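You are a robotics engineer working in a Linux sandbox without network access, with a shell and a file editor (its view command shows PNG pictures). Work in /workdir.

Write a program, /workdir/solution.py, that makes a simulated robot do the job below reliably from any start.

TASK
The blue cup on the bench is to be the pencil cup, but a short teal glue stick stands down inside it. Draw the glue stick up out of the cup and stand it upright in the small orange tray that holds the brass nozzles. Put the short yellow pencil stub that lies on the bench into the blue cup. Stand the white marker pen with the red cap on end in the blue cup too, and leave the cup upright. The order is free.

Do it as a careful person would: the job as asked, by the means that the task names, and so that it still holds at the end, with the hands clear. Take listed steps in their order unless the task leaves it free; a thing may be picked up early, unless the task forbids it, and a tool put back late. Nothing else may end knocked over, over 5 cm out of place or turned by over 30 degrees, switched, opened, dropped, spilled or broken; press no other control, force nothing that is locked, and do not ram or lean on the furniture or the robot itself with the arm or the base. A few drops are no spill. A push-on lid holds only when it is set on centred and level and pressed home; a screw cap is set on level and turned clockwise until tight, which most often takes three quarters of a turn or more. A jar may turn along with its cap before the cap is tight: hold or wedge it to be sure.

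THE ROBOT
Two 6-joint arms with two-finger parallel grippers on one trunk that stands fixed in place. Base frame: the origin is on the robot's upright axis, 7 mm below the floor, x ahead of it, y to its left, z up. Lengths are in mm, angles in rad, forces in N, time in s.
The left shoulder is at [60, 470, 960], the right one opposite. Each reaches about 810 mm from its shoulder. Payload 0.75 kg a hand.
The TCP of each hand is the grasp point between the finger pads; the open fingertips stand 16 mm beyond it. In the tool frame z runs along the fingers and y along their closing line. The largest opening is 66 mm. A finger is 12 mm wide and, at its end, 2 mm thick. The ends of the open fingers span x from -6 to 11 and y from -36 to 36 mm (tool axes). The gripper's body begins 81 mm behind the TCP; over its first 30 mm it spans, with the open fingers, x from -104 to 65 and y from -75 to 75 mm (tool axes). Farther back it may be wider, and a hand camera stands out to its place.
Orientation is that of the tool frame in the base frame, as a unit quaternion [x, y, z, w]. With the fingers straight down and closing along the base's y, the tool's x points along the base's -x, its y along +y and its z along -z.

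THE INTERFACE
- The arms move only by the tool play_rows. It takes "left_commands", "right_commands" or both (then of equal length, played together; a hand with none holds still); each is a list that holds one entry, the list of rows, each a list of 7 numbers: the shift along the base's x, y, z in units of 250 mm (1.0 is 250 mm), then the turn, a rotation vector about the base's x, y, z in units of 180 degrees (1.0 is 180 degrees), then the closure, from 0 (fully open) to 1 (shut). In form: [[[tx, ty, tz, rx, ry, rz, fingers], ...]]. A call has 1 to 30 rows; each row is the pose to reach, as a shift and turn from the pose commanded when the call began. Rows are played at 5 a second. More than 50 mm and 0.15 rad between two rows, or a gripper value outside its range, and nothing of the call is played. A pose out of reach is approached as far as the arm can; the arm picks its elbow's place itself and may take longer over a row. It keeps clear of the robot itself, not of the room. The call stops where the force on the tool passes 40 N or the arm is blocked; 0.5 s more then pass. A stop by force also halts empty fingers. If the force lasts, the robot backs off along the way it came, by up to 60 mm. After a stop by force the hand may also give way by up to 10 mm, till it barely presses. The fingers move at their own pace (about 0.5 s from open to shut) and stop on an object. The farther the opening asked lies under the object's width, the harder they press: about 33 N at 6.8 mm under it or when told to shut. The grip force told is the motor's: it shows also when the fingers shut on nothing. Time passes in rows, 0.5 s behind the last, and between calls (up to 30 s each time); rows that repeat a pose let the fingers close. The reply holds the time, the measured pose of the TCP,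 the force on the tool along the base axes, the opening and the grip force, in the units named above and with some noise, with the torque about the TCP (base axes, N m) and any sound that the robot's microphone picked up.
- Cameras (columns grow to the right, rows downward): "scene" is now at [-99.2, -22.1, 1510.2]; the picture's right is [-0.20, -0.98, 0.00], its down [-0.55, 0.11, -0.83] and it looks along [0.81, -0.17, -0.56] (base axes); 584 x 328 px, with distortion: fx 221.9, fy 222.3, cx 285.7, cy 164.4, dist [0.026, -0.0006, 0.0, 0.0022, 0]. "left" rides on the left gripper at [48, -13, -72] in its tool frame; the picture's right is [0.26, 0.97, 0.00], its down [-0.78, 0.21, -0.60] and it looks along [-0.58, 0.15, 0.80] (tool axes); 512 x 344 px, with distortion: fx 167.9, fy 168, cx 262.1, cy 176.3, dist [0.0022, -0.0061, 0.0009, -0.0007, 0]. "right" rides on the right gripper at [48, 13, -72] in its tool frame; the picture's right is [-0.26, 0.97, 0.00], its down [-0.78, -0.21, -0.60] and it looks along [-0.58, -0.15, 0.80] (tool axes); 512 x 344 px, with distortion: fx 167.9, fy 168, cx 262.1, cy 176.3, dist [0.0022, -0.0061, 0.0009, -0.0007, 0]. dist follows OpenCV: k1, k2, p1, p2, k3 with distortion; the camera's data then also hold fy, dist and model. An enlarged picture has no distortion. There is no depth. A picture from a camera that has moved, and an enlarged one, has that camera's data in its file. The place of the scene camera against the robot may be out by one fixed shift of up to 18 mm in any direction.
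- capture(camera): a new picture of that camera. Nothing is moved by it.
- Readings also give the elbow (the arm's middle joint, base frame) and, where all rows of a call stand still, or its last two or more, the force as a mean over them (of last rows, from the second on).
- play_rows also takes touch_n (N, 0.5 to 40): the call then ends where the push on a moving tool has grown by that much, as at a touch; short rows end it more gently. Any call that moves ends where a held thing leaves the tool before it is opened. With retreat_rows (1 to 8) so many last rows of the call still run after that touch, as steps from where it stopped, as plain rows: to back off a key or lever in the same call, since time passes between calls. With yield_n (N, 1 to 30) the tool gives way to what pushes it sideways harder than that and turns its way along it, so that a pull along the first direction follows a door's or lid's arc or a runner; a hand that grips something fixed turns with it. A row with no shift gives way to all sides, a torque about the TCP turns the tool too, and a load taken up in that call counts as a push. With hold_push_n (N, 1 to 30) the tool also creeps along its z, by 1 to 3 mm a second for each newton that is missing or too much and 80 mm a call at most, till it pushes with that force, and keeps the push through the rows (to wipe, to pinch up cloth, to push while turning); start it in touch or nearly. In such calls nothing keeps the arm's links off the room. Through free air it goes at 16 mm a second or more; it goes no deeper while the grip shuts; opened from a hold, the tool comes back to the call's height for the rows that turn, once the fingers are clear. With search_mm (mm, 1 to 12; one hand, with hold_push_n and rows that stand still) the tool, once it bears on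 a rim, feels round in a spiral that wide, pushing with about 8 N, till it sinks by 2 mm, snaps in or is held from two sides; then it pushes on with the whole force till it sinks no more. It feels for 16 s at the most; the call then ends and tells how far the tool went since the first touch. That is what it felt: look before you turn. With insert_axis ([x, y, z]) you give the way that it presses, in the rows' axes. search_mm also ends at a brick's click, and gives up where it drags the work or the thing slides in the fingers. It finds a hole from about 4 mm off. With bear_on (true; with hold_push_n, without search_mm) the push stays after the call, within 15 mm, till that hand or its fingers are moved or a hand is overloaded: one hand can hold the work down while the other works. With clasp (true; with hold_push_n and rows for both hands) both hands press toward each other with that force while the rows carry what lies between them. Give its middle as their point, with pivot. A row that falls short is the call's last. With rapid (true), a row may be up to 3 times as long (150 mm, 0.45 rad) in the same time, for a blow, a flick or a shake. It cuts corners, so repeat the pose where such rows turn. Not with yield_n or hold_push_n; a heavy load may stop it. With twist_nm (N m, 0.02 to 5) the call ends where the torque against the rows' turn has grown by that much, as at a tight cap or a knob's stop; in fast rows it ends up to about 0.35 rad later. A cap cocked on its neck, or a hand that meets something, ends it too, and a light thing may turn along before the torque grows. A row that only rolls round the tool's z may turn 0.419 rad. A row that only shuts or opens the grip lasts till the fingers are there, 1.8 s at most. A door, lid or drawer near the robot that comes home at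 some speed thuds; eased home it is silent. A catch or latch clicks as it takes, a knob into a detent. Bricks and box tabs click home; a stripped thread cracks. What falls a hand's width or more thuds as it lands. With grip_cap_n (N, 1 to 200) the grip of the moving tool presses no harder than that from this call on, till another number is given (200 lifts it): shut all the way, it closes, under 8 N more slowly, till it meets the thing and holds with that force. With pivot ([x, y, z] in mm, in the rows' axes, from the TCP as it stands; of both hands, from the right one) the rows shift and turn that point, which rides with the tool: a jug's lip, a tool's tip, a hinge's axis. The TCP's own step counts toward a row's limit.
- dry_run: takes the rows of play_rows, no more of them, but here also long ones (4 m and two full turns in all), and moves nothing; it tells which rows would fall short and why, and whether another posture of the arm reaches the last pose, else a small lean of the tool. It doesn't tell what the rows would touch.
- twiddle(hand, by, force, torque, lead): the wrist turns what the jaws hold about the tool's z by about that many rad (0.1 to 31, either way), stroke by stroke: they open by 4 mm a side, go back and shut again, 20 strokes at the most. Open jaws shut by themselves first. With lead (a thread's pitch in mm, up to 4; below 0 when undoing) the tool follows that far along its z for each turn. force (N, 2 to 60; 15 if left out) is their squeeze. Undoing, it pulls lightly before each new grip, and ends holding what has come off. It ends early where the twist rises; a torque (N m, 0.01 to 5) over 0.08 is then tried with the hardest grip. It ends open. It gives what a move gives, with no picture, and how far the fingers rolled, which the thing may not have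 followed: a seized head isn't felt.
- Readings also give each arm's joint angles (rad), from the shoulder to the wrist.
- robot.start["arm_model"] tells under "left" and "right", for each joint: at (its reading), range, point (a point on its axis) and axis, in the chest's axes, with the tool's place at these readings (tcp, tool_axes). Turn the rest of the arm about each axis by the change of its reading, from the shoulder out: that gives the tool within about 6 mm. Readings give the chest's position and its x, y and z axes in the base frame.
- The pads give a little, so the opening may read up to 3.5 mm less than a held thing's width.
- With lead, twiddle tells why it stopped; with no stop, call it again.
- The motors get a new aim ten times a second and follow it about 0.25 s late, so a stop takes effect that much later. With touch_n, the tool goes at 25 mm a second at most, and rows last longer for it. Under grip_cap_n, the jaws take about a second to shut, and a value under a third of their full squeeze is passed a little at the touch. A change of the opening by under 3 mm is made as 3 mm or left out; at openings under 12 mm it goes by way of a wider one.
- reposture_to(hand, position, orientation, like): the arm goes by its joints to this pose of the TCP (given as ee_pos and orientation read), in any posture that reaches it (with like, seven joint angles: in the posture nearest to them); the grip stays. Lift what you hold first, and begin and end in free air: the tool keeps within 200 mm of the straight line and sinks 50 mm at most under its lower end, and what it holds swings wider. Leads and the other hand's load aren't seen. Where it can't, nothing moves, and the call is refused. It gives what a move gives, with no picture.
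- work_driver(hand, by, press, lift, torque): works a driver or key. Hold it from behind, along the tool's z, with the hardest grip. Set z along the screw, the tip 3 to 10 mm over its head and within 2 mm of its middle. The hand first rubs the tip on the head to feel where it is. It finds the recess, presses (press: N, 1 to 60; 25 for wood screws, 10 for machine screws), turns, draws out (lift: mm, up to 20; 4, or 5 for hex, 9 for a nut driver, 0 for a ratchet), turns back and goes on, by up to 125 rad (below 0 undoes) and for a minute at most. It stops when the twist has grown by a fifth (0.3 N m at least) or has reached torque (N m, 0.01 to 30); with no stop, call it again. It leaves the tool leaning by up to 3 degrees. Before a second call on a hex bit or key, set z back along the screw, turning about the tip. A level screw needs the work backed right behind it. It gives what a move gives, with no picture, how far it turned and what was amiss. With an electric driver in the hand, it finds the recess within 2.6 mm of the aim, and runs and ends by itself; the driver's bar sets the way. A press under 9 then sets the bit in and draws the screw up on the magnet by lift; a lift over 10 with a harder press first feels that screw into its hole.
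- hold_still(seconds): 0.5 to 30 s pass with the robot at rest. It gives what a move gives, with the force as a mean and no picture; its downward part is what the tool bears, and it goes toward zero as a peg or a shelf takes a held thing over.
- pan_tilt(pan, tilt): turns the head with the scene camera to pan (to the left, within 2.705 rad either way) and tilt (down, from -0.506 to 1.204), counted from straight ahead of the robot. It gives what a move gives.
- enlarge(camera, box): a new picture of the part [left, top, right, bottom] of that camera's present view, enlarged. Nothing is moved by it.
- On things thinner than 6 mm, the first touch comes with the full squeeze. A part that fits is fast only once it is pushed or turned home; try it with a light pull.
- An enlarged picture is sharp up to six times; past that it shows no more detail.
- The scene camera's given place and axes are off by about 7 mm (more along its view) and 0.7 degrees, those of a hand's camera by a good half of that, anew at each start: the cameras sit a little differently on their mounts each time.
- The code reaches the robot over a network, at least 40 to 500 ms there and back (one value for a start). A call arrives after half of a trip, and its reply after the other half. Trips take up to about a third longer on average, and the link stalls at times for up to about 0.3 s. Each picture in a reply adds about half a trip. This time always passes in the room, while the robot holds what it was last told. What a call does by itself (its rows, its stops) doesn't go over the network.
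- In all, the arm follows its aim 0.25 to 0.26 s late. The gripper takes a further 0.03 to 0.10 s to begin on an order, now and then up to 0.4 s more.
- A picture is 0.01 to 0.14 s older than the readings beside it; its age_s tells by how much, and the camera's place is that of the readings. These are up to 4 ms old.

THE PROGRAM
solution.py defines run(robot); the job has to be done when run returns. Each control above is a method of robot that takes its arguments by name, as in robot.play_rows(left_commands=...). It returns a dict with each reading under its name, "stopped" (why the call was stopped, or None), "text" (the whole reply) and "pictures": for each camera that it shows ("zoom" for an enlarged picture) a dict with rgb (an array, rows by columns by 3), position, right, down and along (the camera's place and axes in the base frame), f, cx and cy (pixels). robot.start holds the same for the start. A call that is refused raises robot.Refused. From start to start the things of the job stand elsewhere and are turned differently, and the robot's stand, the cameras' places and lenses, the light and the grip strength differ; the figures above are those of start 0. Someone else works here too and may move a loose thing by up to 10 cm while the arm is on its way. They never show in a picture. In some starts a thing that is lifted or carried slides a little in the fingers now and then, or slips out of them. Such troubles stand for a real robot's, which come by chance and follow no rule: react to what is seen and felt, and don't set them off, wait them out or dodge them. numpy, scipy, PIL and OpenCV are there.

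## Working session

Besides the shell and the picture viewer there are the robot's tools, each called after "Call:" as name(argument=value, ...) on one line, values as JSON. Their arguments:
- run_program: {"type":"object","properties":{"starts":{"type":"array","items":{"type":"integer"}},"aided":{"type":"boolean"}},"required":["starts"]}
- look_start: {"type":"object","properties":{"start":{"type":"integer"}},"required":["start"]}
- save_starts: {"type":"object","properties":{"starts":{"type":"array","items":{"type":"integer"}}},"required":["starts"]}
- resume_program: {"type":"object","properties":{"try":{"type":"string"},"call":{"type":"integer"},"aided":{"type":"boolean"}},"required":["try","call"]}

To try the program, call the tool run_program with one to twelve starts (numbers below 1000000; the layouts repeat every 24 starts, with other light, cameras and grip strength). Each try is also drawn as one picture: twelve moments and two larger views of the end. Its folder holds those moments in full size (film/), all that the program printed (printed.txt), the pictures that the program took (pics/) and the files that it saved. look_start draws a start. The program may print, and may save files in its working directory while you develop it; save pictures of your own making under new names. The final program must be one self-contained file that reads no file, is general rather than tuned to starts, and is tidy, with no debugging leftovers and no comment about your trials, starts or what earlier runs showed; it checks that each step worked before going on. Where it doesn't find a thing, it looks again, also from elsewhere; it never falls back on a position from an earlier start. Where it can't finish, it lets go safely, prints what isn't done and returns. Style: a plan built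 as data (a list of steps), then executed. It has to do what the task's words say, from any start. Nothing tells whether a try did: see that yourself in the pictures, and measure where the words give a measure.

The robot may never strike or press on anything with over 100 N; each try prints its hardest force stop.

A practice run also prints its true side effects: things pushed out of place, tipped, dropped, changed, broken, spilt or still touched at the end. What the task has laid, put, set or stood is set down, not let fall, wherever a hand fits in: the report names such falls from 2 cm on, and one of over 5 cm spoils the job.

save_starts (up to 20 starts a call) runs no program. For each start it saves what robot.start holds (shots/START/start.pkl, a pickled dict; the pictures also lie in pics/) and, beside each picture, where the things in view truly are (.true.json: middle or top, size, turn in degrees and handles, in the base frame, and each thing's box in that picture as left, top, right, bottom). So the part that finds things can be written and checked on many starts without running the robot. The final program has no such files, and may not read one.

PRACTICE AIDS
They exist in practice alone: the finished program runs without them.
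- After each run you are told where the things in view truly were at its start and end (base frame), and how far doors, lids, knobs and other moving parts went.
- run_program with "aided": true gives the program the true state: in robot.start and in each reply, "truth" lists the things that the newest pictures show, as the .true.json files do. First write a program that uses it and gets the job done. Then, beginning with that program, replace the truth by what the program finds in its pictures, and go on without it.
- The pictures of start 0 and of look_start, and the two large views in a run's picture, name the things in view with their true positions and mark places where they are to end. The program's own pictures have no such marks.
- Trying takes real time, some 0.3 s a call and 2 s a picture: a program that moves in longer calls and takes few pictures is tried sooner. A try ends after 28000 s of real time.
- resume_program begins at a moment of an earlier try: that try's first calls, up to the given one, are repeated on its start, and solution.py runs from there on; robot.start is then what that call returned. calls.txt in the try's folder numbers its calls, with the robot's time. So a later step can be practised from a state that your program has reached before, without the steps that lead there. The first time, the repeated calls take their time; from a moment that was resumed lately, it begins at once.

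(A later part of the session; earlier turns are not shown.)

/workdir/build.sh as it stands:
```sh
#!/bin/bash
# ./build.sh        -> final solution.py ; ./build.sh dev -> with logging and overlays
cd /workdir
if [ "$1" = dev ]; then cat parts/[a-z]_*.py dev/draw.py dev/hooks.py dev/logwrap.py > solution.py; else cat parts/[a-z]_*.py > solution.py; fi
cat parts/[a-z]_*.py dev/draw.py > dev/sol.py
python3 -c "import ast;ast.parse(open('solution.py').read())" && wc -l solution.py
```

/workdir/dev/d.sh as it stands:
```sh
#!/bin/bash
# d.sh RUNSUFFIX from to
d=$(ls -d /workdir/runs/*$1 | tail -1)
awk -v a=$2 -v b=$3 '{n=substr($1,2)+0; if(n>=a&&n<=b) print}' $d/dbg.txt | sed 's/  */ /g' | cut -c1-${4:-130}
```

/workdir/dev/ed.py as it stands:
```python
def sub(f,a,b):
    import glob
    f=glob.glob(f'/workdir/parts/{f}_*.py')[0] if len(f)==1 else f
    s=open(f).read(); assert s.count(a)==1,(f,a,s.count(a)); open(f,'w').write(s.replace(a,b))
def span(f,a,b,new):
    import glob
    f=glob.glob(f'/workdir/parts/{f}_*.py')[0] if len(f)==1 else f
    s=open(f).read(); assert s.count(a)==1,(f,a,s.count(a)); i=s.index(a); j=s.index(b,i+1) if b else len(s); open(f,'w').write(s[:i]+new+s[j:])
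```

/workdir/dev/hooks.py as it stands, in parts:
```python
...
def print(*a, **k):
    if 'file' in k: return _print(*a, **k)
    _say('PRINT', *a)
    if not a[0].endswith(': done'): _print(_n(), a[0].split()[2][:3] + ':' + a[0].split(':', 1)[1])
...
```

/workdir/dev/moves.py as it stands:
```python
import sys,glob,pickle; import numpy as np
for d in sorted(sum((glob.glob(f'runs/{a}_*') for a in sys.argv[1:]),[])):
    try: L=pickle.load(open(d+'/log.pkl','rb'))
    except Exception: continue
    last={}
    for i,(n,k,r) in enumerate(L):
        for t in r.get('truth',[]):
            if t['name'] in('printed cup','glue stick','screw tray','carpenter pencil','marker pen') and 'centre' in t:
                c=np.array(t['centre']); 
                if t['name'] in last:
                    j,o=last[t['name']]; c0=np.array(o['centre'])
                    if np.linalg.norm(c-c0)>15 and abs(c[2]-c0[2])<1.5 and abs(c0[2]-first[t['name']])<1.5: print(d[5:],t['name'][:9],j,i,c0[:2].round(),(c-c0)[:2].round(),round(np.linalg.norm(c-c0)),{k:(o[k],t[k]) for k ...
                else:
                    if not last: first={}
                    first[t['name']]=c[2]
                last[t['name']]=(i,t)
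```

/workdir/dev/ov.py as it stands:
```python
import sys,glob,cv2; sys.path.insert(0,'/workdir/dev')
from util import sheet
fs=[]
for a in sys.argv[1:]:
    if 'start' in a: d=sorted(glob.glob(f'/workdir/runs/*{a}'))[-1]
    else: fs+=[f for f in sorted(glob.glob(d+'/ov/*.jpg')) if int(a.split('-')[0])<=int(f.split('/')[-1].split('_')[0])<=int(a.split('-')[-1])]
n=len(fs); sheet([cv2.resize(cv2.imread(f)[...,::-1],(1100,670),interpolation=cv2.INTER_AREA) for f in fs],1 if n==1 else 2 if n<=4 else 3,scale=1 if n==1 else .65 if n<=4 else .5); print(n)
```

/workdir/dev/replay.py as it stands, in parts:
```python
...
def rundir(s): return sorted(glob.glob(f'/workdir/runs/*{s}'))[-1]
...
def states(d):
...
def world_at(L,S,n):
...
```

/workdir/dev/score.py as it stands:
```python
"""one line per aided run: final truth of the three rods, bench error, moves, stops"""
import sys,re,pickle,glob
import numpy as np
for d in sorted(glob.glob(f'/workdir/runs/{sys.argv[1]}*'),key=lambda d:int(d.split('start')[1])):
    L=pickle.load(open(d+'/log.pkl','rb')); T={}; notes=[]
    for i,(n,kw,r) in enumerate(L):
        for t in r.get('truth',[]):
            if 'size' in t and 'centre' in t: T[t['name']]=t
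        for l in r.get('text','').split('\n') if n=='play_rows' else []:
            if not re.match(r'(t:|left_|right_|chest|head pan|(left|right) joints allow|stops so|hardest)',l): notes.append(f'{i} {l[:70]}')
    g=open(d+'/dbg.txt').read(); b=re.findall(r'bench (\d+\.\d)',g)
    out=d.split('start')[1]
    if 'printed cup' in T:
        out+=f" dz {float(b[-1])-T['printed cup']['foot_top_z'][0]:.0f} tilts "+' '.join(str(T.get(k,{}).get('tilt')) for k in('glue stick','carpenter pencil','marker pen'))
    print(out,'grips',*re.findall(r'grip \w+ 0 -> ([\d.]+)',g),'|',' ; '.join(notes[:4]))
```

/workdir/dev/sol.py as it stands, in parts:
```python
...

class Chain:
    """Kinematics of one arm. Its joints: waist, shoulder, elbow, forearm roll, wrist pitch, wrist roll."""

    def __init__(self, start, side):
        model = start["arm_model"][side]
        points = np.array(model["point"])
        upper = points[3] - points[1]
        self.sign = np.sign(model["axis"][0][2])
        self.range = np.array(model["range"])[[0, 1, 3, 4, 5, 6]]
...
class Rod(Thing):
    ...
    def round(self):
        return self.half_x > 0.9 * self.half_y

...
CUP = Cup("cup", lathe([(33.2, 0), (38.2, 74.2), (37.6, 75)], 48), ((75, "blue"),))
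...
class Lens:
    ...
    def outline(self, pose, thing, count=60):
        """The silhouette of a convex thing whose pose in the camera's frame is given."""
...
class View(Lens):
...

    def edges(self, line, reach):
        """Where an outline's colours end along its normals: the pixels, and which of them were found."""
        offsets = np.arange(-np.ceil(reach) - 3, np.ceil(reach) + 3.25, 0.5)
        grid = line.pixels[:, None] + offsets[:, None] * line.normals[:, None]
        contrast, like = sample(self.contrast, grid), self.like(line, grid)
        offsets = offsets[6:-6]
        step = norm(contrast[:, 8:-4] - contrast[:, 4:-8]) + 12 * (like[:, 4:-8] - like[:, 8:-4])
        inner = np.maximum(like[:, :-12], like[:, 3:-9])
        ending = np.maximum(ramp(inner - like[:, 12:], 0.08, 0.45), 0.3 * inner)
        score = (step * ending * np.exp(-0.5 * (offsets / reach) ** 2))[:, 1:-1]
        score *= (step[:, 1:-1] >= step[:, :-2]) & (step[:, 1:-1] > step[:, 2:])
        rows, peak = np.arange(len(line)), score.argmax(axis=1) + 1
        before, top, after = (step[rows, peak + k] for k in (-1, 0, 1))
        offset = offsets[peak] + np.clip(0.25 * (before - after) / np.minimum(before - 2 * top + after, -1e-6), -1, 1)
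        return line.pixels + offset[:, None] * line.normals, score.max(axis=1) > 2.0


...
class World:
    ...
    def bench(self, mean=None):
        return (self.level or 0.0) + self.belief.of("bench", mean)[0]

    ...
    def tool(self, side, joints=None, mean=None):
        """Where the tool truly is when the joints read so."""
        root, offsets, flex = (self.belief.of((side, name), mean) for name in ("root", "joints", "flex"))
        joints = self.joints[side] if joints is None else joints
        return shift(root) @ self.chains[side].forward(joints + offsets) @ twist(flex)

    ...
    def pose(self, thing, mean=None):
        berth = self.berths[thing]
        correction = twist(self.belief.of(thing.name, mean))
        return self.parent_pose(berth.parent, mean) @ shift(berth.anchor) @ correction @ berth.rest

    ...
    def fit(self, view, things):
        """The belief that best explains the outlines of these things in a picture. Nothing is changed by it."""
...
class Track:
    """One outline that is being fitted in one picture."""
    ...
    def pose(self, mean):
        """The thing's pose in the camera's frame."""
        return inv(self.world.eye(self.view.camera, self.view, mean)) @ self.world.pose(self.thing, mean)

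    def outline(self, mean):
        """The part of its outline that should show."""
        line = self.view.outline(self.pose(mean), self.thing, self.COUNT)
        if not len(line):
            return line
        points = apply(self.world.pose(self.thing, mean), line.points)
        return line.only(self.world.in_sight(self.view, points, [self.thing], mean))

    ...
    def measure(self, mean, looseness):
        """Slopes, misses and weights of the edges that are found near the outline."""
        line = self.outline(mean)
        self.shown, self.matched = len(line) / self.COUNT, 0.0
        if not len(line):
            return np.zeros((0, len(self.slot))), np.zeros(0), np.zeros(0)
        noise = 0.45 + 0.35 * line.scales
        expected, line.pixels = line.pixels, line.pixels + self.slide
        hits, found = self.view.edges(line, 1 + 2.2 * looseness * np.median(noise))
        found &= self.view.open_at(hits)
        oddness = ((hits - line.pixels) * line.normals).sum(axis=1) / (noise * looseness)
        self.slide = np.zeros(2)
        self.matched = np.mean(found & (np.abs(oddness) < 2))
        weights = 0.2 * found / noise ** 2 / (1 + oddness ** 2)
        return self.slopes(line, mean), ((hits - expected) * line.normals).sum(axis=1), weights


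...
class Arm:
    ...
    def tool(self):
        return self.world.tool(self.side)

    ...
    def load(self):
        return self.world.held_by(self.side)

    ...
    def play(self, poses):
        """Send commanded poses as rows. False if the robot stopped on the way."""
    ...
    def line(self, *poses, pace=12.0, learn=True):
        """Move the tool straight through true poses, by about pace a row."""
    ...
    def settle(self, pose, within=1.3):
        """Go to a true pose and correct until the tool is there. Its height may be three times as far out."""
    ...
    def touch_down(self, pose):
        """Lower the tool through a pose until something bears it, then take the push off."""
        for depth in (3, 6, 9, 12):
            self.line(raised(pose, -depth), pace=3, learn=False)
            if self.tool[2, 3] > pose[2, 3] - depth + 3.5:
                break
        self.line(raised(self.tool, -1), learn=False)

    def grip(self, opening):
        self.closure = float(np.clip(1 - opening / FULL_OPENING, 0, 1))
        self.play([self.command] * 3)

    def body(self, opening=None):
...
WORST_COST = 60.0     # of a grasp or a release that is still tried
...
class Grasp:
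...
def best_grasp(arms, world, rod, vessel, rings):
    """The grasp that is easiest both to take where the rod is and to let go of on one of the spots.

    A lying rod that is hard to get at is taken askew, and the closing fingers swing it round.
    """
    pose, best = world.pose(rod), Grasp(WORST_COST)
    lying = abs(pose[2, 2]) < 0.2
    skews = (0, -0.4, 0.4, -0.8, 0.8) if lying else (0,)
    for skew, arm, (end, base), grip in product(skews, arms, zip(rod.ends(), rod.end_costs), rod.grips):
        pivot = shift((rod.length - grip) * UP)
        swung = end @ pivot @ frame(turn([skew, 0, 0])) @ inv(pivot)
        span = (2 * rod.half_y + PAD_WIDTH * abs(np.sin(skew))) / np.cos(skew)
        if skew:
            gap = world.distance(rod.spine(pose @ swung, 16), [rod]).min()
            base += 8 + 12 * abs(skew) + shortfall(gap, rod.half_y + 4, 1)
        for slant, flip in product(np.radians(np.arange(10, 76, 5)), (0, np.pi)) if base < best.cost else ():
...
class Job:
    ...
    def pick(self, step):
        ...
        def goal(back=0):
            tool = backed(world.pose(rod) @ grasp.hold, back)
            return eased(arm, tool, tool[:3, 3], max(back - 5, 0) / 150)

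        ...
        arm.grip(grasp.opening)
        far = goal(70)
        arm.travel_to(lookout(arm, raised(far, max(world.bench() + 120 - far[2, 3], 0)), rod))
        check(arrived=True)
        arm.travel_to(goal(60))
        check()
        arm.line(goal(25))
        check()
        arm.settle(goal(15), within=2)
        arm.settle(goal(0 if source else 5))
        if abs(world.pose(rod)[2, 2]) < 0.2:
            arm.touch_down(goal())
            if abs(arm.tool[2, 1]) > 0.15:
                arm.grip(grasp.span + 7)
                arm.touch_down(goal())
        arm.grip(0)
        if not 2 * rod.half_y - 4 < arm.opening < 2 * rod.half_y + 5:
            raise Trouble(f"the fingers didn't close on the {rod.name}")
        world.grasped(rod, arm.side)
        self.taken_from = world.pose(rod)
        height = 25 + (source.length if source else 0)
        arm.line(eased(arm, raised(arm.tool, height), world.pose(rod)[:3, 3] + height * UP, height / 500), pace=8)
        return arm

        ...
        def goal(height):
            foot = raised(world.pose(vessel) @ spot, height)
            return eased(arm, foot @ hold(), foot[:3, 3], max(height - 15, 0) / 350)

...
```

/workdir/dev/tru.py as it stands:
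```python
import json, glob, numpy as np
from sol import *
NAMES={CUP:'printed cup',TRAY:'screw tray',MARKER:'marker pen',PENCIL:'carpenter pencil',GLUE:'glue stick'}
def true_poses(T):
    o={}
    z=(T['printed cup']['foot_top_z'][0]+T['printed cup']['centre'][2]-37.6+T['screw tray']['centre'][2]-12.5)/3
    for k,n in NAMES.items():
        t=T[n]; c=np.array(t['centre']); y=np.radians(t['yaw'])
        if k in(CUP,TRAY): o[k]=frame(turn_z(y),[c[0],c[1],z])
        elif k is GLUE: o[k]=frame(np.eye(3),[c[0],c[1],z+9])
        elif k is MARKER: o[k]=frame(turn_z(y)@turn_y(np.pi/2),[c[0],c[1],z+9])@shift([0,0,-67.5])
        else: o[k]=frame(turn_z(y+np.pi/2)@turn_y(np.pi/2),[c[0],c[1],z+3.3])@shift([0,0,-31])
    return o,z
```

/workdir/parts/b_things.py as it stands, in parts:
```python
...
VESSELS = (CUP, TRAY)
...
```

Call:
run_program(starts=[5,10,13,14,15,16,17,18], aided=true)

```text
start 5: the program ran to its end; ended at 203 s after 162 calls; force stops 0; side effects: none; picture: runs/014_start5/film.png
truly, at the start (base frame, mm): glue stick middle [551.0, 20.0, 919.0], turned -95.0 degrees; screw tray top [407.0, 248.0, 864.0], turned -78.0 degrees; carpenter pencil middle [385.0, 143.0, 865.0], turned -10.0 degrees; printed cup middle [551.0, 20.0, 899.0], turned -95.0 degrees; marker pen middle [638.0, -82.0, 870.0], turned -33.0 degrees; brass nozzle middle [403.0, 234.0, 869.0], turned -88.0 degrees; brass nozzle middle [398.0, 259.0, 869.0], turned -88.0 degrees; screw tray middle [407.0, 248.0, 874.0], turned -78.0 degrees; press ram middle [468.0, 429.0, 1024.0], slid to -0.0 (shut 0.0, open 62.0); press lever middle [509.0, 468.0, 1121.0], turned to -0.0 degrees (shut 0.0, open 110.0); sanding block middle [547.0, 302.0, 876.0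], turned -95.0 degrees; ball bearing middle [573.0, 149.0, 865.0], turned -95.0 degrees; printed wheel middle [589.0, 217.0, 867.0], turned -95.0 degrees; ball bearing middle [613.0, 145.0, 865.0], turned -95.0 degrees; cleaning cloth middle [295.0, 295.0, 727.0], its own corners [[300.0, 408.0, 648.0], [281.0, 181.0, 656.0], [294.0, 188.0, 656.0], [306.0, 415.0, 663.0]], 9% lying open
truly, at the end (base frame, mm): glue stick middle [418.0, 277.0, 914.0], turned 5.0 degrees; screw tray top [408.0, 248.0, 864.0], turned -78.0 degrees; carpenter pencil middle [570.0, 4.0, 902.0], turned 53.0 degrees; printed cup middle [552.0, 19.0, 899.0], turned -96.0 degrees; marker pen middle [548.0, 24.0, 938.0], turned 47.0 degrees; press ram middle [468.0, 429.0, 1024.0], slid to -0.0 (shut 0.0, open 62.0); press lever middle [509.0, 468.0, 1121.0], turned to -0.0 degrees (shut 0.0, open 110.0); screw tray middle [408.0, 248.0, 874.0], turned -78.0 degrees; sanding block middle [547.0, 302.0, 876.0], turned -95.0 degrees; cleaning cloth middle [295.0, 295.0, 727.0], its own corners [[300.0, 408.0, 648.0], [281.0, 181.0, 656.0], [294.0, 188.0, 656.0], [306.0, 415.0, 663.0]], 9% lying open; steel cup middle [637.0, 414.0, 891.0], turned -95.0 degrees
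truly, parts that move: press ram slides from 0 (shut) to 62 (open) mm: -0 at the start, -0 to -0 on the way, -0 at the end; press lever turns from 0 (shut) to 110 (open) degrees: -0 at the start, -0 to -0 on the way, -0 at the end

start 10: the program ran to its end; ended at 287 s after 173 calls; force stops 0; side effects: none; picture: runs/014_start10/film.png
truly, at the start (base frame, mm): glue stick middle [519.0, -11.0, 917.0], turned -136.0 degrees; screw tray top [579.0, 253.0, 862.0], turned 65.0 degrees; carpenter pencil middle [445.0, 43.0, 863.0], turned -143.0 degrees; printed cup middle [519.0, -11.0, 897.0], turned -136.0 degrees; marker pen middle [620.0, -132.0, 869.0], turned 42.0 degrees; screw tray middle [579.0, 253.0, 872.0], turned 65.0 degrees; ball bearing middle [620.0, 72.0, 863.0], turned -136.0 degrees; ball bearing middle [648.0, 43.0, 863.0], turned -136.0 degrees
truly, at the end (base frame, mm): glue stick middle [578.0, 281.0, 912.0], turned -146.0 degrees; screw tray top [579.0, 253.0, 862.0], turned 65.0 degrees; carpenter pencil middle [535.0, -26.0, 899.0], turned 45.0 degrees; printed cup middle [521.0, -11.0, 897.0], turned -136.0 degrees; marker pen middle [511.0, 0.0, 936.0], turned 70.0 degrees; screw tray middle [579.0, 253.0, 872.0], turned 65.0 degrees
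truly, parts that move: press ram slides from 0 (shut) to 62 (open) mm: -0 at the start, -0 to -0 on the way, -0 at the end; press lever turns from 0 (shut) to 110 (open) degrees: -0 at the start, -0 to -0 on the way, -0 at the end
80 pen: the pencil stub is not where it was

start 13: the program ran to its end; ended at 197 s after 155 calls; force stops 0; side effects: none; picture: runs/014_start13/film.png
truly, at the start (base frame, mm): glue stick middle [554.0, 6.0, 926.0], turned -94.0 degrees; screw tray top [382.0, 106.0, 871.0], turned 78.0 degrees; carpenter pencil middle [482.0, -8.0, 871.0], turned 15.0 degrees; printed cup middle [554.0, 6.0, 906.0], turned -94.0 degrees; marker pen middle [629.0, -119.0, 877.0], turned 33.0 degrees; screw tray middle [382.0, 106.0, 881.0], turned 78.0 degrees; brass nozzle middle [387.0, 93.0, 876.0], turned 68.0 degrees; brass nozzle middle [392.0, 117.0, 876.0], turned 68.0 degrees; press ram middle [465.0, 414.0, 1031.0], slid to -0.0 (shut 0.0, open 62.0); ball bearing middle [574.0, 135.0, 872.0], turned -94.0 degrees; sanding block middle [546.0, 287.0, 883.0], turned -94.0 degrees; press lever middle [505.0, 454.0, 1128.0], turned to -0.0 degrees (shut 0.0, open 110.0); printed wheel middle [589.0, 204.0, 874.0], turned -94.0 degrees; ball bearing middle [614.0, 132.0, 872.0], turned -94.0 degrees; cleaning cloth middle [294.0, 278.0, 734.0], its own corners [[297.0, 390.0, 655.0], [281.0, 163.0, 662.0], [294.0, 171.0, 663.0], [303.0, 397.0, 670.0]], 9% lying open
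truly, at the end (base frame, mm): glue stick middle [362.0, 85.0, 921.0], turned -26.0 degrees; screw tray top [382.0, 106.0, 871.0], turned 78.0 degrees; carpenter pencil middle [568.0, -6.0, 907.0], turned -129.0 degrees; printed cup middle [554.0, 6.0, 906.0], turned -94.0 degrees; marker pen middle [545.0, 16.0, 945.0], turned 74.0 degrees; press ram middle [465.0, 414.0, 1031.0], slid to -0.0 (shut 0.0, open 62.0); press lever middle [505.0, 454.0, 1128.0], turned to -0.0 degrees (shut 0.0, open 110.0); sanding block middle [546.0, 287.0, 883.0], turned -94.0 degrees; steel cup middle [635.0, 401.0, 898.0], turned -94.0 degrees; cleaning cloth middle [294.0, 278.0, 734.0], its own corners [[297.0, 390.0, 655.0], [281.0, 163.0, 662.0], [294.0, 171.0, 663.0], [303.0, 397.0, 670.0]], 9% lying open; brass nozzle middle [392.0, 117.0, 876.0], turned 68.0 degrees; screw tray middle [382.0, 106.0, 881.0], turned 78.0 degrees; lid middle [704.0, 516.0, 1032.0], turned -4.0 degrees
truly, parts that move: press ram slides from 0 (shut) to 62 (open) mm: -0 at the start, -0 to -0 on the way, -0 at the end; press lever turns from 0 (shut) to 110 (open) degrees: -0 at the start, -0 to -0 on the way, -0 at the end

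start 14: the program ran to its end; ended at 234 s after 175 calls; force stops 1, the hardest at 54 N; side effects: none; picture: runs/014_start14/film.png
truly, at the start (base frame, mm): glue stick middle [528.0, 44.0, 916.0], turned -130.0 degrees; screw tray top [497.0, 256.0, 862.0], turned 134.0 degrees; carpenter pencil middle [318.0, 101.0, 862.0], turned 174.0 degrees; printed cup middle [528.0, 44.0, 896.0], turned -130.0 degrees; marker pen middle [628.0, -130.0, 868.0], turned 137.0 degrees; screw tray middle [497.0, 256.0, 871.0], turned 134.0 degrees; ball bearing middle [620.0, 137.0, 862.0], turned -130.0 degrees
truly, at the end (base frame, mm): glue stick middle [503.0, 224.0, 911.0], turned -154.0 degrees; screw tray top [497.0, 256.0, 862.0], turned 134.0 degrees; carpenter pencil middle [543.0, 31.0, 898.0], turned 48.0 degrees; printed cup middle [529.0, 44.0, 896.0], turned -130.0 degrees; marker pen middle [519.0, 55.0, 935.0], turned 94.0 degrees; brass nozzle middle [494.0, 270.0, 867.0], turned 124.0 degrees; screw tray middle [497.0, 256.0, 871.0], turned 134.0 degrees; brass nozzle middle [511.0, 252.0, 867.0], turned 124.0 degrees; press ram middle [693.0, 428.0, 1021.0], slid to -0.0 (shut 0.0, open 62.0)
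truly, parts that move: press ram slides from 0 (shut) to 62 (open) mm: -0 at the start, -0 to -0 on the way, -0 at the end; press lever turns from 0 (shut) to 110 (open) degrees: -0 at the start, -0 to -0 on the way, -0 at the end
98 pen: the cup is not where it was

start 15: the program ran to its end; ended at 215 s after 157 calls; force stops 0; side effects: none; picture: runs/014_start15/film.png
truly, at the start (base frame, mm): glue stick middle [526.0, -39.0, 924.0], turned -137.0 degrees; screw tray top [452.0, 63.0, 870.0], turned 40.0 degrees; carpenter pencil middle [389.0, 5.0, 870.0], turned 67.0 degrees; printed cup middle [526.0, -39.0, 904.0], turned -137.0 degrees; marker pen middle [578.0, -291.0, 876.0], turned 98.0 degrees; brass nozzle middle [447.0, 50.0, 875.0], turned 30.0 degrees; screw tray middle [452.0, 63.0, 879.0], turned 40.0 degrees; brass nozzle middle [466.0, 66.0, 875.0], turned 30.0 degrees; ball bearing middle [627.0, 43.0, 870.0], turned -137.0 degrees
truly, at the end (base frame, mm): glue stick middle [423.0, 61.0, 919.0], turned -122.0 degrees; screw tray top [452.0, 63.0, 870.0], turned 40.0 degrees; carpenter pencil middle [542.0, -26.0, 906.0], turned -56.0 degrees; printed cup middle [526.0, -37.0, 904.0], turned -136.0 degrees; marker pen middle [515.0, -37.0, 943.0], turned 108.0 degrees
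truly, parts that move: press ram slides from 0 (shut) to 62 (open) mm: -0 at the start, -0 to -0 on the way, -0 at the end

start 16: the program ran to its end; ended at 258 s after 176 calls; force stops 0; side effects: none; picture: runs/014_start16/film.png
truly, at the start (base frame, mm): glue stick middle [511.0, -27.0, 926.0], turned -139.0 degrees; screw tray top [591.0, 225.0, 872.0], turned 38.0 degrees; carpenter pencil middle [350.0, 92.0, 872.0], turned -57.0 degrees; printed cup middle [511.0, -27.0, 906.0], turned -139.0 degrees; marker pen middle [622.0, -249.0, 878.0], turned -24.0 degrees; screw tray middle [591.0, 225.0, 881.0], turned 38.0 degrees; ball bearing middle [616.0, 51.0, 872.0], turned -139.0 degrees
truly, at the end (base frame, mm): glue stick middle [559.0, 223.0, 921.0], turned -106.0 degrees; carpenter pencil middle [524.0, -12.0, 908.0], turned 135.0 degrees; printed cup middle [511.0, -27.0, 906.0], turned -139.0 degrees; marker pen middle [502.0, -34.0, 945.0], turned 105.0 degrees
truly, parts that move: press ram slides from 0 (shut) to 62 (open) mm: -0 at the start, -0 to -0 on the way, -0 at the end; press lever turns from 0 (shut) to 110 (open) degrees: -0 at the start, -0 to -0 on the way, -0 at the end
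81 pen: the pencil stub is not where it was

start 17: the program ran to its end; ended at 238 s after 159 calls; force stops 0; side effects: none; picture: runs/014_start17/film.png
truly, at the start (base frame, mm): glue stick middle [546.0, 5.0, 923.0], turned -130.0 degrees; screw tray top [527.0, 202.0, 868.0], turned 128.0 degrees; carpenter pencil middle [365.0, 86.0, 869.0], turned -19.0 degrees; printed cup middle [546.0, 5.0, 903.0], turned -130.0 degrees; marker pen middle [550.0, -96.0, 874.0], turned -45.0 degrees; screw tray middle [527.0, 202.0, 878.0], turned 128.0 degrees; ball bearing middle [638.0, 97.0, 869.0], turned -130.0 degrees
truly, at the end (base frame, mm): glue stick middle [528.0, 171.0, 918.0], turned -176.0 degrees; screw tray top [527.0, 202.0, 868.0], turned 128.0 degrees; carpenter pencil middle [561.0, -8.0, 905.0], turned -135.0 degrees; printed cup middle [547.0, 5.0, 903.0], turned -130.0 degrees; marker pen middle [537.0, 11.0, 942.0], turned 5.0 degrees; brass nozzle middle [525.0, 217.0, 873.0], turned 118.0 degrees; screw tray middle [527.0, 202.0, 878.0], turned 128.0 degrees; brass nozzle middle [541.0, 197.0, 873.0], turned 118.0 degrees
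truly, parts that move: press ram slides from 0 (shut) to 62 (open) mm: -0 at the start, -0 to -0 on the way, -0 at the end; press lever turns from 0 (shut) to 110 (open) degrees: -0 at the start, -0 to -0 on the way, -0 at the end

start 18: the program ran to its end; ended at 250 s after 173 calls; force stops 0; side effects: none; picture: runs/014_start18/film.png
truly, at the start (base frame, mm): glue stick middle [536.0, 2.0, 922.0], turned -139.0 degrees; screw tray top [554.0, 243.0, 868.0], turned -104.0 degrees; carpenter pencil middle [336.0, 55.0, 868.0], turned -116.0 degrees; printed cup middle [536.0, 2.0, 903.0], turned -139.0 degrees; marker pen middle [476.0, -113.0, 874.0], turned 172.0 degrees; screw tray middle [554.0, 243.0, 877.0], turned -104.0 degrees; ball bearing middle [640.0, 81.0, 868.0], turned -139.0 degrees
truly, at the end (base frame, mm): glue stick middle [579.0, 265.0, 917.0], turned -161.0 degrees; screw tray top [554.0, 243.0, 868.0], turned -104.0 degrees; carpenter pencil middle [550.0, -13.0, 905.0], turned 48.0 degrees; printed cup middle [537.0, 1.0, 903.0], turned -139.0 degrees; marker pen middle [530.0, 9.0, 941.0], turned 22.0 degrees; screw tray middle [554.0, 243.0, 877.0], turned -104.0 degrees
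truly, parts that move: press ram slides from 0 (shut) to 62 (open) mm: -0 at the start, -0 to -0 on the way, -0 at the end; press lever turns from 0 (shut) to 110 (open) degrees: -0 at the start, -0 to -0 on the way, -0 at the end
80 pen: the pencil stub is not where it was
```

```bash
cd /workdir && python3 dev/score.py 014; python3 dev/moves.py 014; grep -n STOP runs/014_start14/dbg.txt; dev/d.sh 014_start14 92 112
```

```text
5 dz 1 tilts 0 77 91 grips 23.2 12.0 15.5 | 
10 dz 1 tilts 0 71 91 grips 23.1 11.8 15.8 | 
13 dz 1 tilts 0 68 90 grips 23.4 11.9 15.7 | 
14 dz 1 tilts 0 69 90 grips 23.5 16.0 19.1 | 85 stopped in row 1 (left hand): the force on the tool passed its limit a
15 dz 6 tilts 0 70 90 grips 23.0 11.9 19.0 | 
16 dz 1 tilts 0 70 90 grips 23.5 11.8 15.6 | 
17 dz 4 tilts 0 70 90 grips 23.1 11.9 16.7 | 
18 dz 0 tilts 0 71 90 grips 23.2 11.9 19.1 | 
014_start10 carpenter 77 78 [445.  43.] [-20.  58.] 61 {'yaw': (-143.0, -142.0)}
014_start16 carpenter 78 79 [350.  92.] [58.  5.] 58 {'yaw': (-57.0, -57.0)}
014_start16 carpenter 79 80 [408.  97.] [37.  3.] 37 {'yaw': (-57.0, -57.0)}
014_start18 carpenter 77 78 [336.  55.] [ 36. -49.] 61 {'yaw': (-116.0, -116.0)}
76:[85] STOP stopped in row 1 (left hand): the force on the tool passed its limit at 54 N (the readings
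[92] obs scene strain 0 tra 0.47/1.00 cup 0.95/1.00 glu 0.83/0.90 mar 1.00/0.92 pen 0.48/1.00 bench 859.7
[93] obs left strain 0 cup 0.35/1.00 mar 0.85/0.86 pen 0.70/1.00 bench 859.7
[94] line left [536.7 31.9 998.8] miss [-0.1 1.2 -6.9]
[95] line left [ 536.9 30.9 1008.4] miss [0.1 0.2 2.7]
[96] line left [536.2 31.3 944.1] miss [-0.7 0.6 0.4]
[97] obs scene strain 0 tra 0.28/1.00 cup 0.60/1.00 glu 0.30/0.94 mar 0.70/0.95 bench 859.7
[98] obs left strain 0 pen 0.58/1.00 cup 0.38/0.00 bench 859.6
[98] PRINT put the pencil stub into the cup: the cup is not where it was
[99] line left [ 535.4 31. 1000.4] miss [-0.5 0.2 -3.7]
[101] travel left [ 275.1 440.7 1134.7] [0.1, -0.49, 1.8, 0.0, 1.75, 0.0]
[102] obs scene strain 0 tra 0.28/1.00 cup 1.00/1.00 glu 0.30/0.94 mar 0.70/0.90 bench 859.6
[104] travel left [ 489.3 57. 1029.3] [0.8, 0.41, 1.25, -0.1, 0.8, 0.03]
[105] obs scene strain 0 tra 0.42/1.00 cup 0.93/0.98 glu 0.83/0.88 mar 1.00/0.93 pen 0.48/1.00 bench 859.6
[106] obs left strain 1 cup 0.65/0.97 mar 0.65/1.00 pen 0.70/1.00 bench 859.5
[107] travel left [ 536.6 31.7 1014.2] [0.77, 0.64, 0.91, -0.07, 0.91, -0.02]
[108] obs scene strain 0 tra 0.47/1.00 cup 0.95/0.98 glu 0.83/0.88 mar 1.00/0.92 pen 0.48/1.00 bench 859.4
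[109] obs left strain 0 cup 0.35/1.00 mar 0.85/0.92 pen 0.70/1.00 bench 859.4
[110] line left [ 537.3 31.1 1005.4] miss [ 0.7 0.5 -0.4]
[111] line left [536.9 31.4 943.3] miss [ 0.3 0.8 -0.5]
[112] obs scene strain 0 tra 0.28/1.00 cup 0.60/0.97 glu 0.30/0.94 mar 0.70/0.95 bench 859.4
```

```bash
cd /workdir && dev/d.sh 014_start14 70 91; python3 - <<'E'
import sys; sys.path.insert(0,'dev')
from replay import *
L=load(rundir('014_start14'))
for i in range(80,89):
    n,k,r=L[i]
    print(i,n,r.get('left_ee_pos'), r.get('left_force'),r.get('left_grip_width'),r.get('left_joint angles'))
E
python3 dev/ov.py 014_start14 78-80 97-98 112-113
```

```text
[70] grip left 35.0 -> 34.4
[71] travel left [323.9 175.3 980.1] [0.61, -0.01, 1.98, 0.6, 0.96, 1.68]
[72] obs scene strain 0 pen 1.00/0.98 bench 859.9
[73] obs left strain 3 cup 0.17/1.00 pen 1.00/1.00 bench 859.6
[74] travel left [322.3 163.4 923.1] [0.63, 0.09, 2.07, 0.71, 0.8, 1.53]
[75] obs scene strain 0 pen 1.00/0.97 bench 859.6
[76] obs left strain 0 pen 1.00/1.00 bench 859.9
[77] line left [320.2 145.9 894.3] miss [-0.3 0.4 0.2]
[78] obs scene strain 0 pen 1.00/0.95 bench 859.9
[79] obs left strain 0 pen 1.00/1.00 bench 860.1
[80] line left [321.1 140.4 886. ] miss [ 1.3 0.7 -0.1]
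[81] line left [318.8 134.1 879.4] miss [-0.2 0.1 1.4]
[82] line left [320.3 129.8 873.7] miss [ 1.5 -1.4 2.8]
[83] line left [321.8 127.9 873.4] miss [ 3.1 -3.2 5.5]
[84] line left [322.5 126.9 873.4] miss [ 0.7 -1.1 1.1]
[85] STOP stopped in row 1 (left hand): the force on the tool passed its limit at 54 N (the readings
[85] grip left 0 -> 16.0
[86] line left [315.4 124.9 896.3] miss [-3. -1.2 -2.5]
[88] travel left [ 485.3 55.7 1034. ] [0.8, 0.39, 1.3, -0.1, 0.76, 0.03]
[89] obs scene strain 1 tra 0.43/1.00 cup 0.95/0.98 glu 0.83/0.86 mar 1.00/0.90 pen 0.50/0.97 bench 860.0
[90] obs left strain 1 cup 0.62/0.95 mar 0.80/1.00 pen 0.70/1.00 bench 859.8
[91] travel left [ 537.1 31.4 1016.3] [0.77, 0.64, 0.9, -0.08, 0.93, -0.02]
80 play_rows [317.5, 138.9, 881.6] [-8.4, 7.7, 3.3] 34.4 [0.693, 0.204, 0.0, 2.061, 0.784, 0.695, 1.477]
81 play_rows [315.1, 132.4, 875.1] [-4.7, 6.0, 3.6] 34.4 [0.712, 0.225, 0.0, 2.061, 0.803, 0.668, 1.466]
82 play_rows [316.2, 127.9, 869.4] [-4.7, 7.6, 7.0] 34.4 [0.717, 0.244, 0.0, 2.061, 0.838, 0.644, 1.429]
83 play_rows [317.6, 126.0, 869.1] [-9.0, 11.1, 8.6] 34.2 [0.719, 0.248, 0.0, 2.058, 0.85, 0.639, 1.419]
84 play_rows [318.3, 124.9, 869.2] [-8.4, 9.9, 4.6] 34.4 [0.719, 0.251, 0.0, 2.053, 0.848, 0.639, 1.422]
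85 play_rows [314.2, 124.3, 869.4] [2.0, -1.6, -5.1] 16.0 [0.723, 0.25, 0.0, 2.056, 0.852, 0.649, 1.424]
86 play_rows [311.9, 123.3, 891.8] [0.8, -0.7, -10.3] 12.0 [0.728, 0.202, 0.0, 2.028, 0.777, 0.709, 1.51]
87 play_rows [451.7, 63.8, 1013.9] [-12.0, 12.7, -4.3] 12.0 [0.792, 0.311, 0.0, 1.442, 0.049, 0.74, 0.323]
88 play_rows [483.7, 51.0, 1035.6] [-12.8, 13.4, -5.4] 12.0 [0.806, 0.377, 0.0, 1.3, -0.119, 0.747, 0.038]
6
```

View /tmp/a.png

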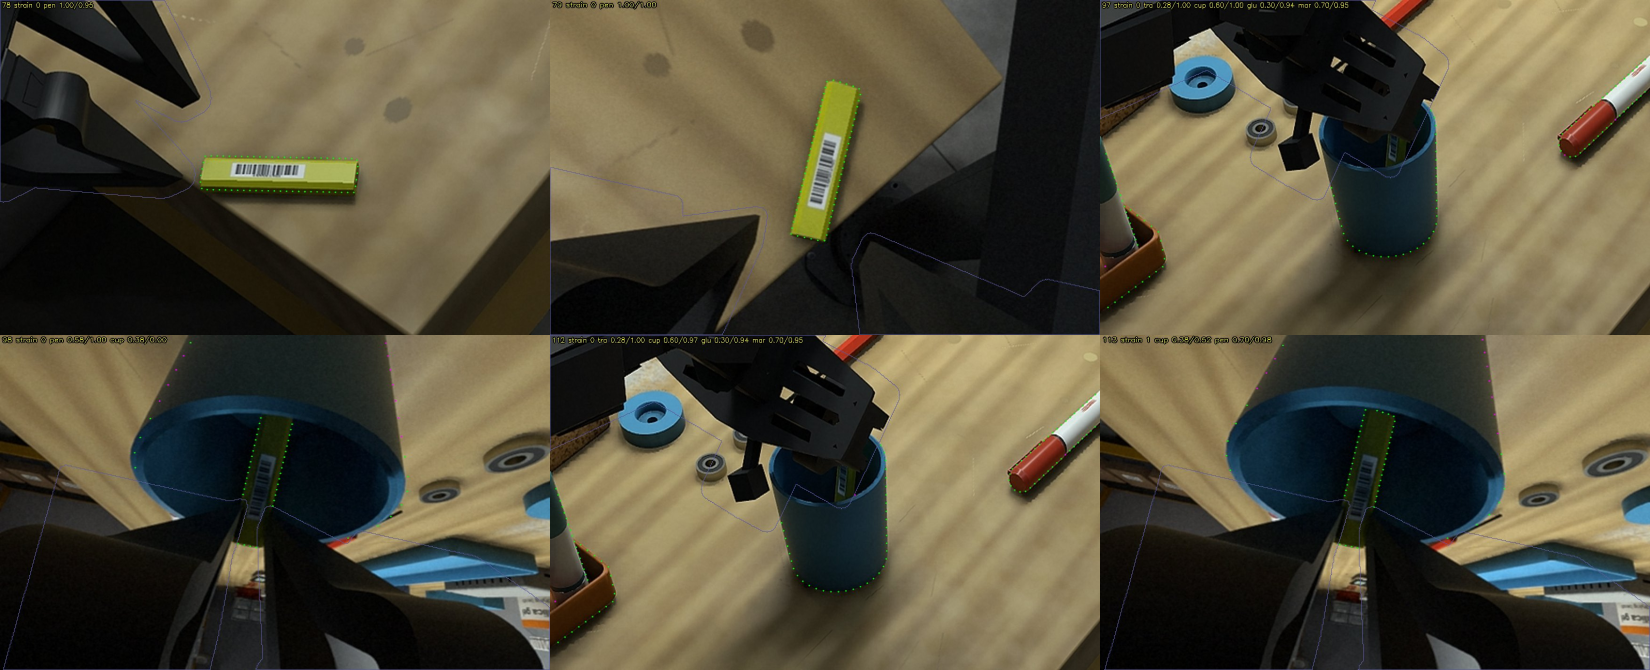

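```bash
cd /workdir && cat > /tmp/t.py <<'E'
import sys; sys.path.insert(0,'dev')
from replay import *
from sol import *
np.set_printoptions(precision=2,suppress=True,linewidth=200)
d=rundir('014_start14'); L=load(d); S=states(d)
w,v=world_at(L,S,98)
print(v.wood)
f=w.fit(v,list(w.berths)); print({t.name:(f.shown[t],f.matched[t]) for t in f.shown},f.strain)
t=Track(w,v,CUP); line=t.outline(f.mean)
hits,found=v.edges(line,4)
for i in range(len(line)):
    p=line.pixels[i]; n=line.normals[i]
    a=(p-4*n).astype(int); b=(p+4*n).astype(int)
    print(p.round(),found[i],round(float((hits[i]-p)@n),1),v.rgb[a[1],a[0]],v.rgb[b[1],b[0]],round(float(v.maps['blue'][a[1],a[0]]),2))
E
python3 /tmp/t.py
```

```text
[155.67 139.51  97.47]
{'cup': (0.38333333333333336, np.float64(0.4782608695652174)), 'pencil stub': (0.5833333333333334, np.float64(1.0))} 0.410305874596768
[376. 160.] True -0.0 [ 45  94 126] [151 136  95] 1.0
[371. 175.] True 0.2 [ 41  90 121] [140 124  87] 1.0
[361. 187.] True 0.9 [ 41  83 112] [95 87 64] 1.0
[349. 197.] True -0.2 [ 43  81 108] [158 140  97] 1.0
[321. 209.] True -0.4 [16 37 52] [178  63  38] 1.0
[122. 136.] True 0.4 [24 59 82] [125 106  67] 1.0
[121. 120.] True -0.4 [18 46 67] [136 118  79] 1.0
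[126. 104.] True -0.4 [14 40 61] [139 121  81] 1.0
[136.  85.] False 0.8 [51 50 44] [149 132  91] 0.25
[145.  67.] False 1.0 [49 51 42] [139 121  81] 0.25
[153.  50.] False 1.1 [50 48 38] [119 104  70] 0.14
[160.  34.] False 1.4 [50 50 40] [113  98  68] 0.21
[167.  20.] False 1.6 [48 49 40] [106  95  66] 0.28
[174.   6.] True 1.5 [48 49 43] [96 86 63] 0.29
[356.   7.] False -2.3 [55 56 42] [126 119  94] 0.23
[358.  20.] False 2.6 [55 53 41] [130 118  94] 0.15
[360.  35.] False 1.7 [55 54 43] [134 121  99] 0.19
[363.  50.] False 1.7 [57 58 43] [141 128  99] 0.22
[365.  67.] False 1.2 [61 60 47] [151 136 103] 0.2
[368.  84.] False 1.1 [56 56 42] [151 137 104] 0.21
[370. 104.] False 0.6 [58 59 44] [152 133  95] 0.21
[373. 125.] False 0.4 [44 46 42] [173 155 110] 0.52
[376. 145.] True -0.3 [ 37  78 105] [154 136  93] 1.0
```

```bash
cd /workdir && python3 - <<'E'
import sys; sys.path.insert(0,'dev')
from ed import *
sub('c','''    def edges(self, line, reach):
        """Where an outline's colours end along its normals: the pixels, and which of them were found."""''','''    def edges(self, line, reach, leniency):
        """Where an outline's colours end along its normals: the pixels, and which of them were found.

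        With leniency a strong edge counts whatever its colours; a vessel's wall mirrors the bench.
        """''')
sub('c','0.3 * inner)','np.maximum(0.3 * inner, leniency))')
sub('d','1 + 2.2 * looseness * np.median(noise))','1 + 2.2 * looseness * np.median(noise), 0.15 * (self.thing in VESSELS))')
sub('e','''        self.play([self.command] * 3)
''','''        if not self.play([self.command] * 3):
            self.play([self.command] * 3)
''')
sub('h','''        arm.settle(goal(15), within=2)
        arm.settle(goal(0 if source else 5))
        if abs(world.pose(rod)[2, 2]) < 0.2:
            arm.touch_down(goal())
            if abs(arm.tool[2, 1]) > 0.15:
                arm.grip(grasp.span + 7)
                arm.touch_down(goal())
''','''        arm.settle(goal(15), within=2)
        if lies(world.pose(rod)):
            arm.grip(grasp.span + 12)
            arm.settle(goal(5))
            arm.touch_down(goal())
            if abs(arm.tool[2, 1]) > 0.25:
                arm.grip(grasp.span + 5)
                arm.touch_down(goal())
        else:
            arm.settle(goal())
''')
sub('g','''    pose, best = world.pose(rod), Grasp(WORST_COST)
    lying = abs(pose[2, 2]) < 0.2
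''','''    pose, best = world.pose(rod), Grasp(WORST_COST)
    lying = lies(pose)
''')
sub('a','''class Chain:''','''def lies(pose):
    return abs(pose[2, 2]) < 0.2


class Chain:''')
E
./build.sh dev; python3 /tmp/t.py 2>&1 | sed -n 2p; cat dev/findtest.py; python3 dev/findtest.py | tail -30
```

```text
1667 solution.py
{'cup': (0.4, np.float64(0.7916666666666666)), 'pencil stub': (0.6, np.float64(0.9722222222222222))} 0.44217224985762593
import sys,glob,time; sys.path.insert(0,'dev')
from util import *
from tru import *
np.set_printoptions(precision=0,suppress=True,linewidth=200)
acc={}
for d in sorted(glob.glob('runs/00[67]_start*')):
    L=load(d); w=World(L[0][2])
    for n,kw,r in L:
        if 'left_ee_pos' in r: w.read(r)
    P=[p for n,kw,r in L[1:] for p in r['pictures'].values()]
    class R: start=L[0][2]; capture=lambda camera:{'pictures':{'scene':P[0]}}
    e=Eyes(R,w); T=truth(L); TP,z=true_poses(T)
    out=d[-2:]; t0=time.time()
    def rep(key,c,t,v):
        px=lambda p:v.project(apply(inv(v.told_pose),t.spine(p,3)[1:2]))[0]
        ok=[norm(px(p)-px(TP[t]))<v.focal[0]*.05 for s,p in c]
        acc.setdefault(key,[]).append((max([0]+[s for (s,p),o in zip(c,ok) if o]),max([0]+[s for (s,p),o in zip(c,ok) if not o]),int(d[-2:])))
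    v=w.view('scene',P[3]); c=e.on_bench(v,CUP,960+np.arange(-330,90,10)); w.level=c[0][1][2,3]; ok=e.adopt([v],CUP,c[0][1]); out+=f' dz{w.bench()-z:4.0f}'
    e.spot_press(); Rz=turn_z(np.radians(T['printed cup']['yaw'])); out+=f' press {None if w.press is None else (Rz.T@(w.press-w.pose(CUP)[:3,3])+[400,118,0])[:2]}'
    v=w.view('scene',P[3]); ok=e.seek_in([v],GLUE,CUP)
    out+=f' glue {ok and (inv(w.pose(CUP))@w.pose(GLUE))[:2,3]} t{ok and np.degrees(tilt_of(w.pose(GLUE))):.0f} {ok and round(w.fit(v,[GLUE]).matched[GLUE],2)}'
    for t,k in((TRAY,4),(MARKER,5),(PENCIL,6),(GLUE,3)):
        w.forget(GLUE)
        for j in (2,k):
            v=w.view('scene',P[j]); rep((t.name,j),e.on_bench(v,t,[w.bench()]),t,v)
    print(out)
for k,a in acc.items(): print(k,'true',[(round(float(x[0]),2),x[2]) for x in sorted(a)[:2]],'false',[(round(float(x[1]),2),x[2]) for x in sorted(a,key=lambda x:-x[1])[:2]])
26 dz   7 press [-18.  -7.] glue [1. 0.] t0 0.92
27 dz  36 press [-25.   4.] glue [-1. -0.] t0 0.77
28 dz  19 press [-19.   0.] glue [-1.  0.] t0 0.83
29 dz  24 press [-19.   6.] glue [0. 0.] t0 0.94
30 dz   8 press [-15.  -3.] glue [ 1. -0.] t0 0.86
31 dz  -9 press [-13.  -7.] glue [ 0. -0.] t0 0.8
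32 dz  12 press [-17.  -2.] glue [0. 0.] t0 0.83
33 dz  -5 press [-16.  -6.] glue [ 0. -0.] t0 0.92
34 dz  18 press [-19.  18.] glue [-0. -0.] t0 0.78
35 dz  -5 press [-14.  -5.] glue [ 1. -0.] t0 0.89
36 dz  -1 press [-10.  -7.] glue [1. 0.] t0 0.83
37 dz   7 press [-31.  -9.] glue [-0.  0.] t0 0.91
38 dz   0 press [-12.  -1.] glue [-1. -0.] t0 0.94
39 dz  11 press [ -8. -11.] glue [-0.  0.] t0 0.94
40 dz   7 press [-14.   4.] glue [-0. -0.] t0 0.89
41 dz   5 press [-11.  -5.] glue [-0.  0.] t0 0.89
42 dz  21 press [-22.  -2.] glue [ 1. -0.] t0 0.86
43 dz   7 press [-16.  -4.] glue [ 1. -0.] t0 0.92
44 dz   2 press [ -9. -12.] glue [ 0. -1.] t0 0.83
45 dz   9 press [-14.  -5.] glue [ 1. -0.] t0 0.83
46 dz  16 press [-19.  -4.] glue [-0. -0.] t0 0.83
47 dz   8 press [ -6. -10.] glue [1. 0.] t0 0.78
('tray', 2) true [(0.73, 47), (0.75, 44)] false [(0.47, 29), (0.4, 37)]
('tray', 4) true [(0.81, 47), (0.83, 39)] false [(0.16, 30), (0.16, 34)]
('marker pen', 2) true [(0.55, 36), (0.58, 26)] false [(0.21, 24), (0.21, 35)]
('marker pen', 5) true [(0.57, 26), (0.63, 34)] false [(0.49, 24), (0.3, 28)]
('pencil stub', 2) true [(0.49, 34), (0.55, 33)] false [(0.3, 35), (0.29, 41)]
('pencil stub', 6) true [(0.62, 37), (0.67, 26)] false [(0.0, 24), (0.0, 25)]
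('glue stick', 2) true [(0.0, 44), (0.0, 27)] false [(0.48, 33), (0.47, 24)]
('glue stick', 3) true [(0.0, 29), (0.0, 27)] false [(0.44, 33), (0.42, 25)]
```

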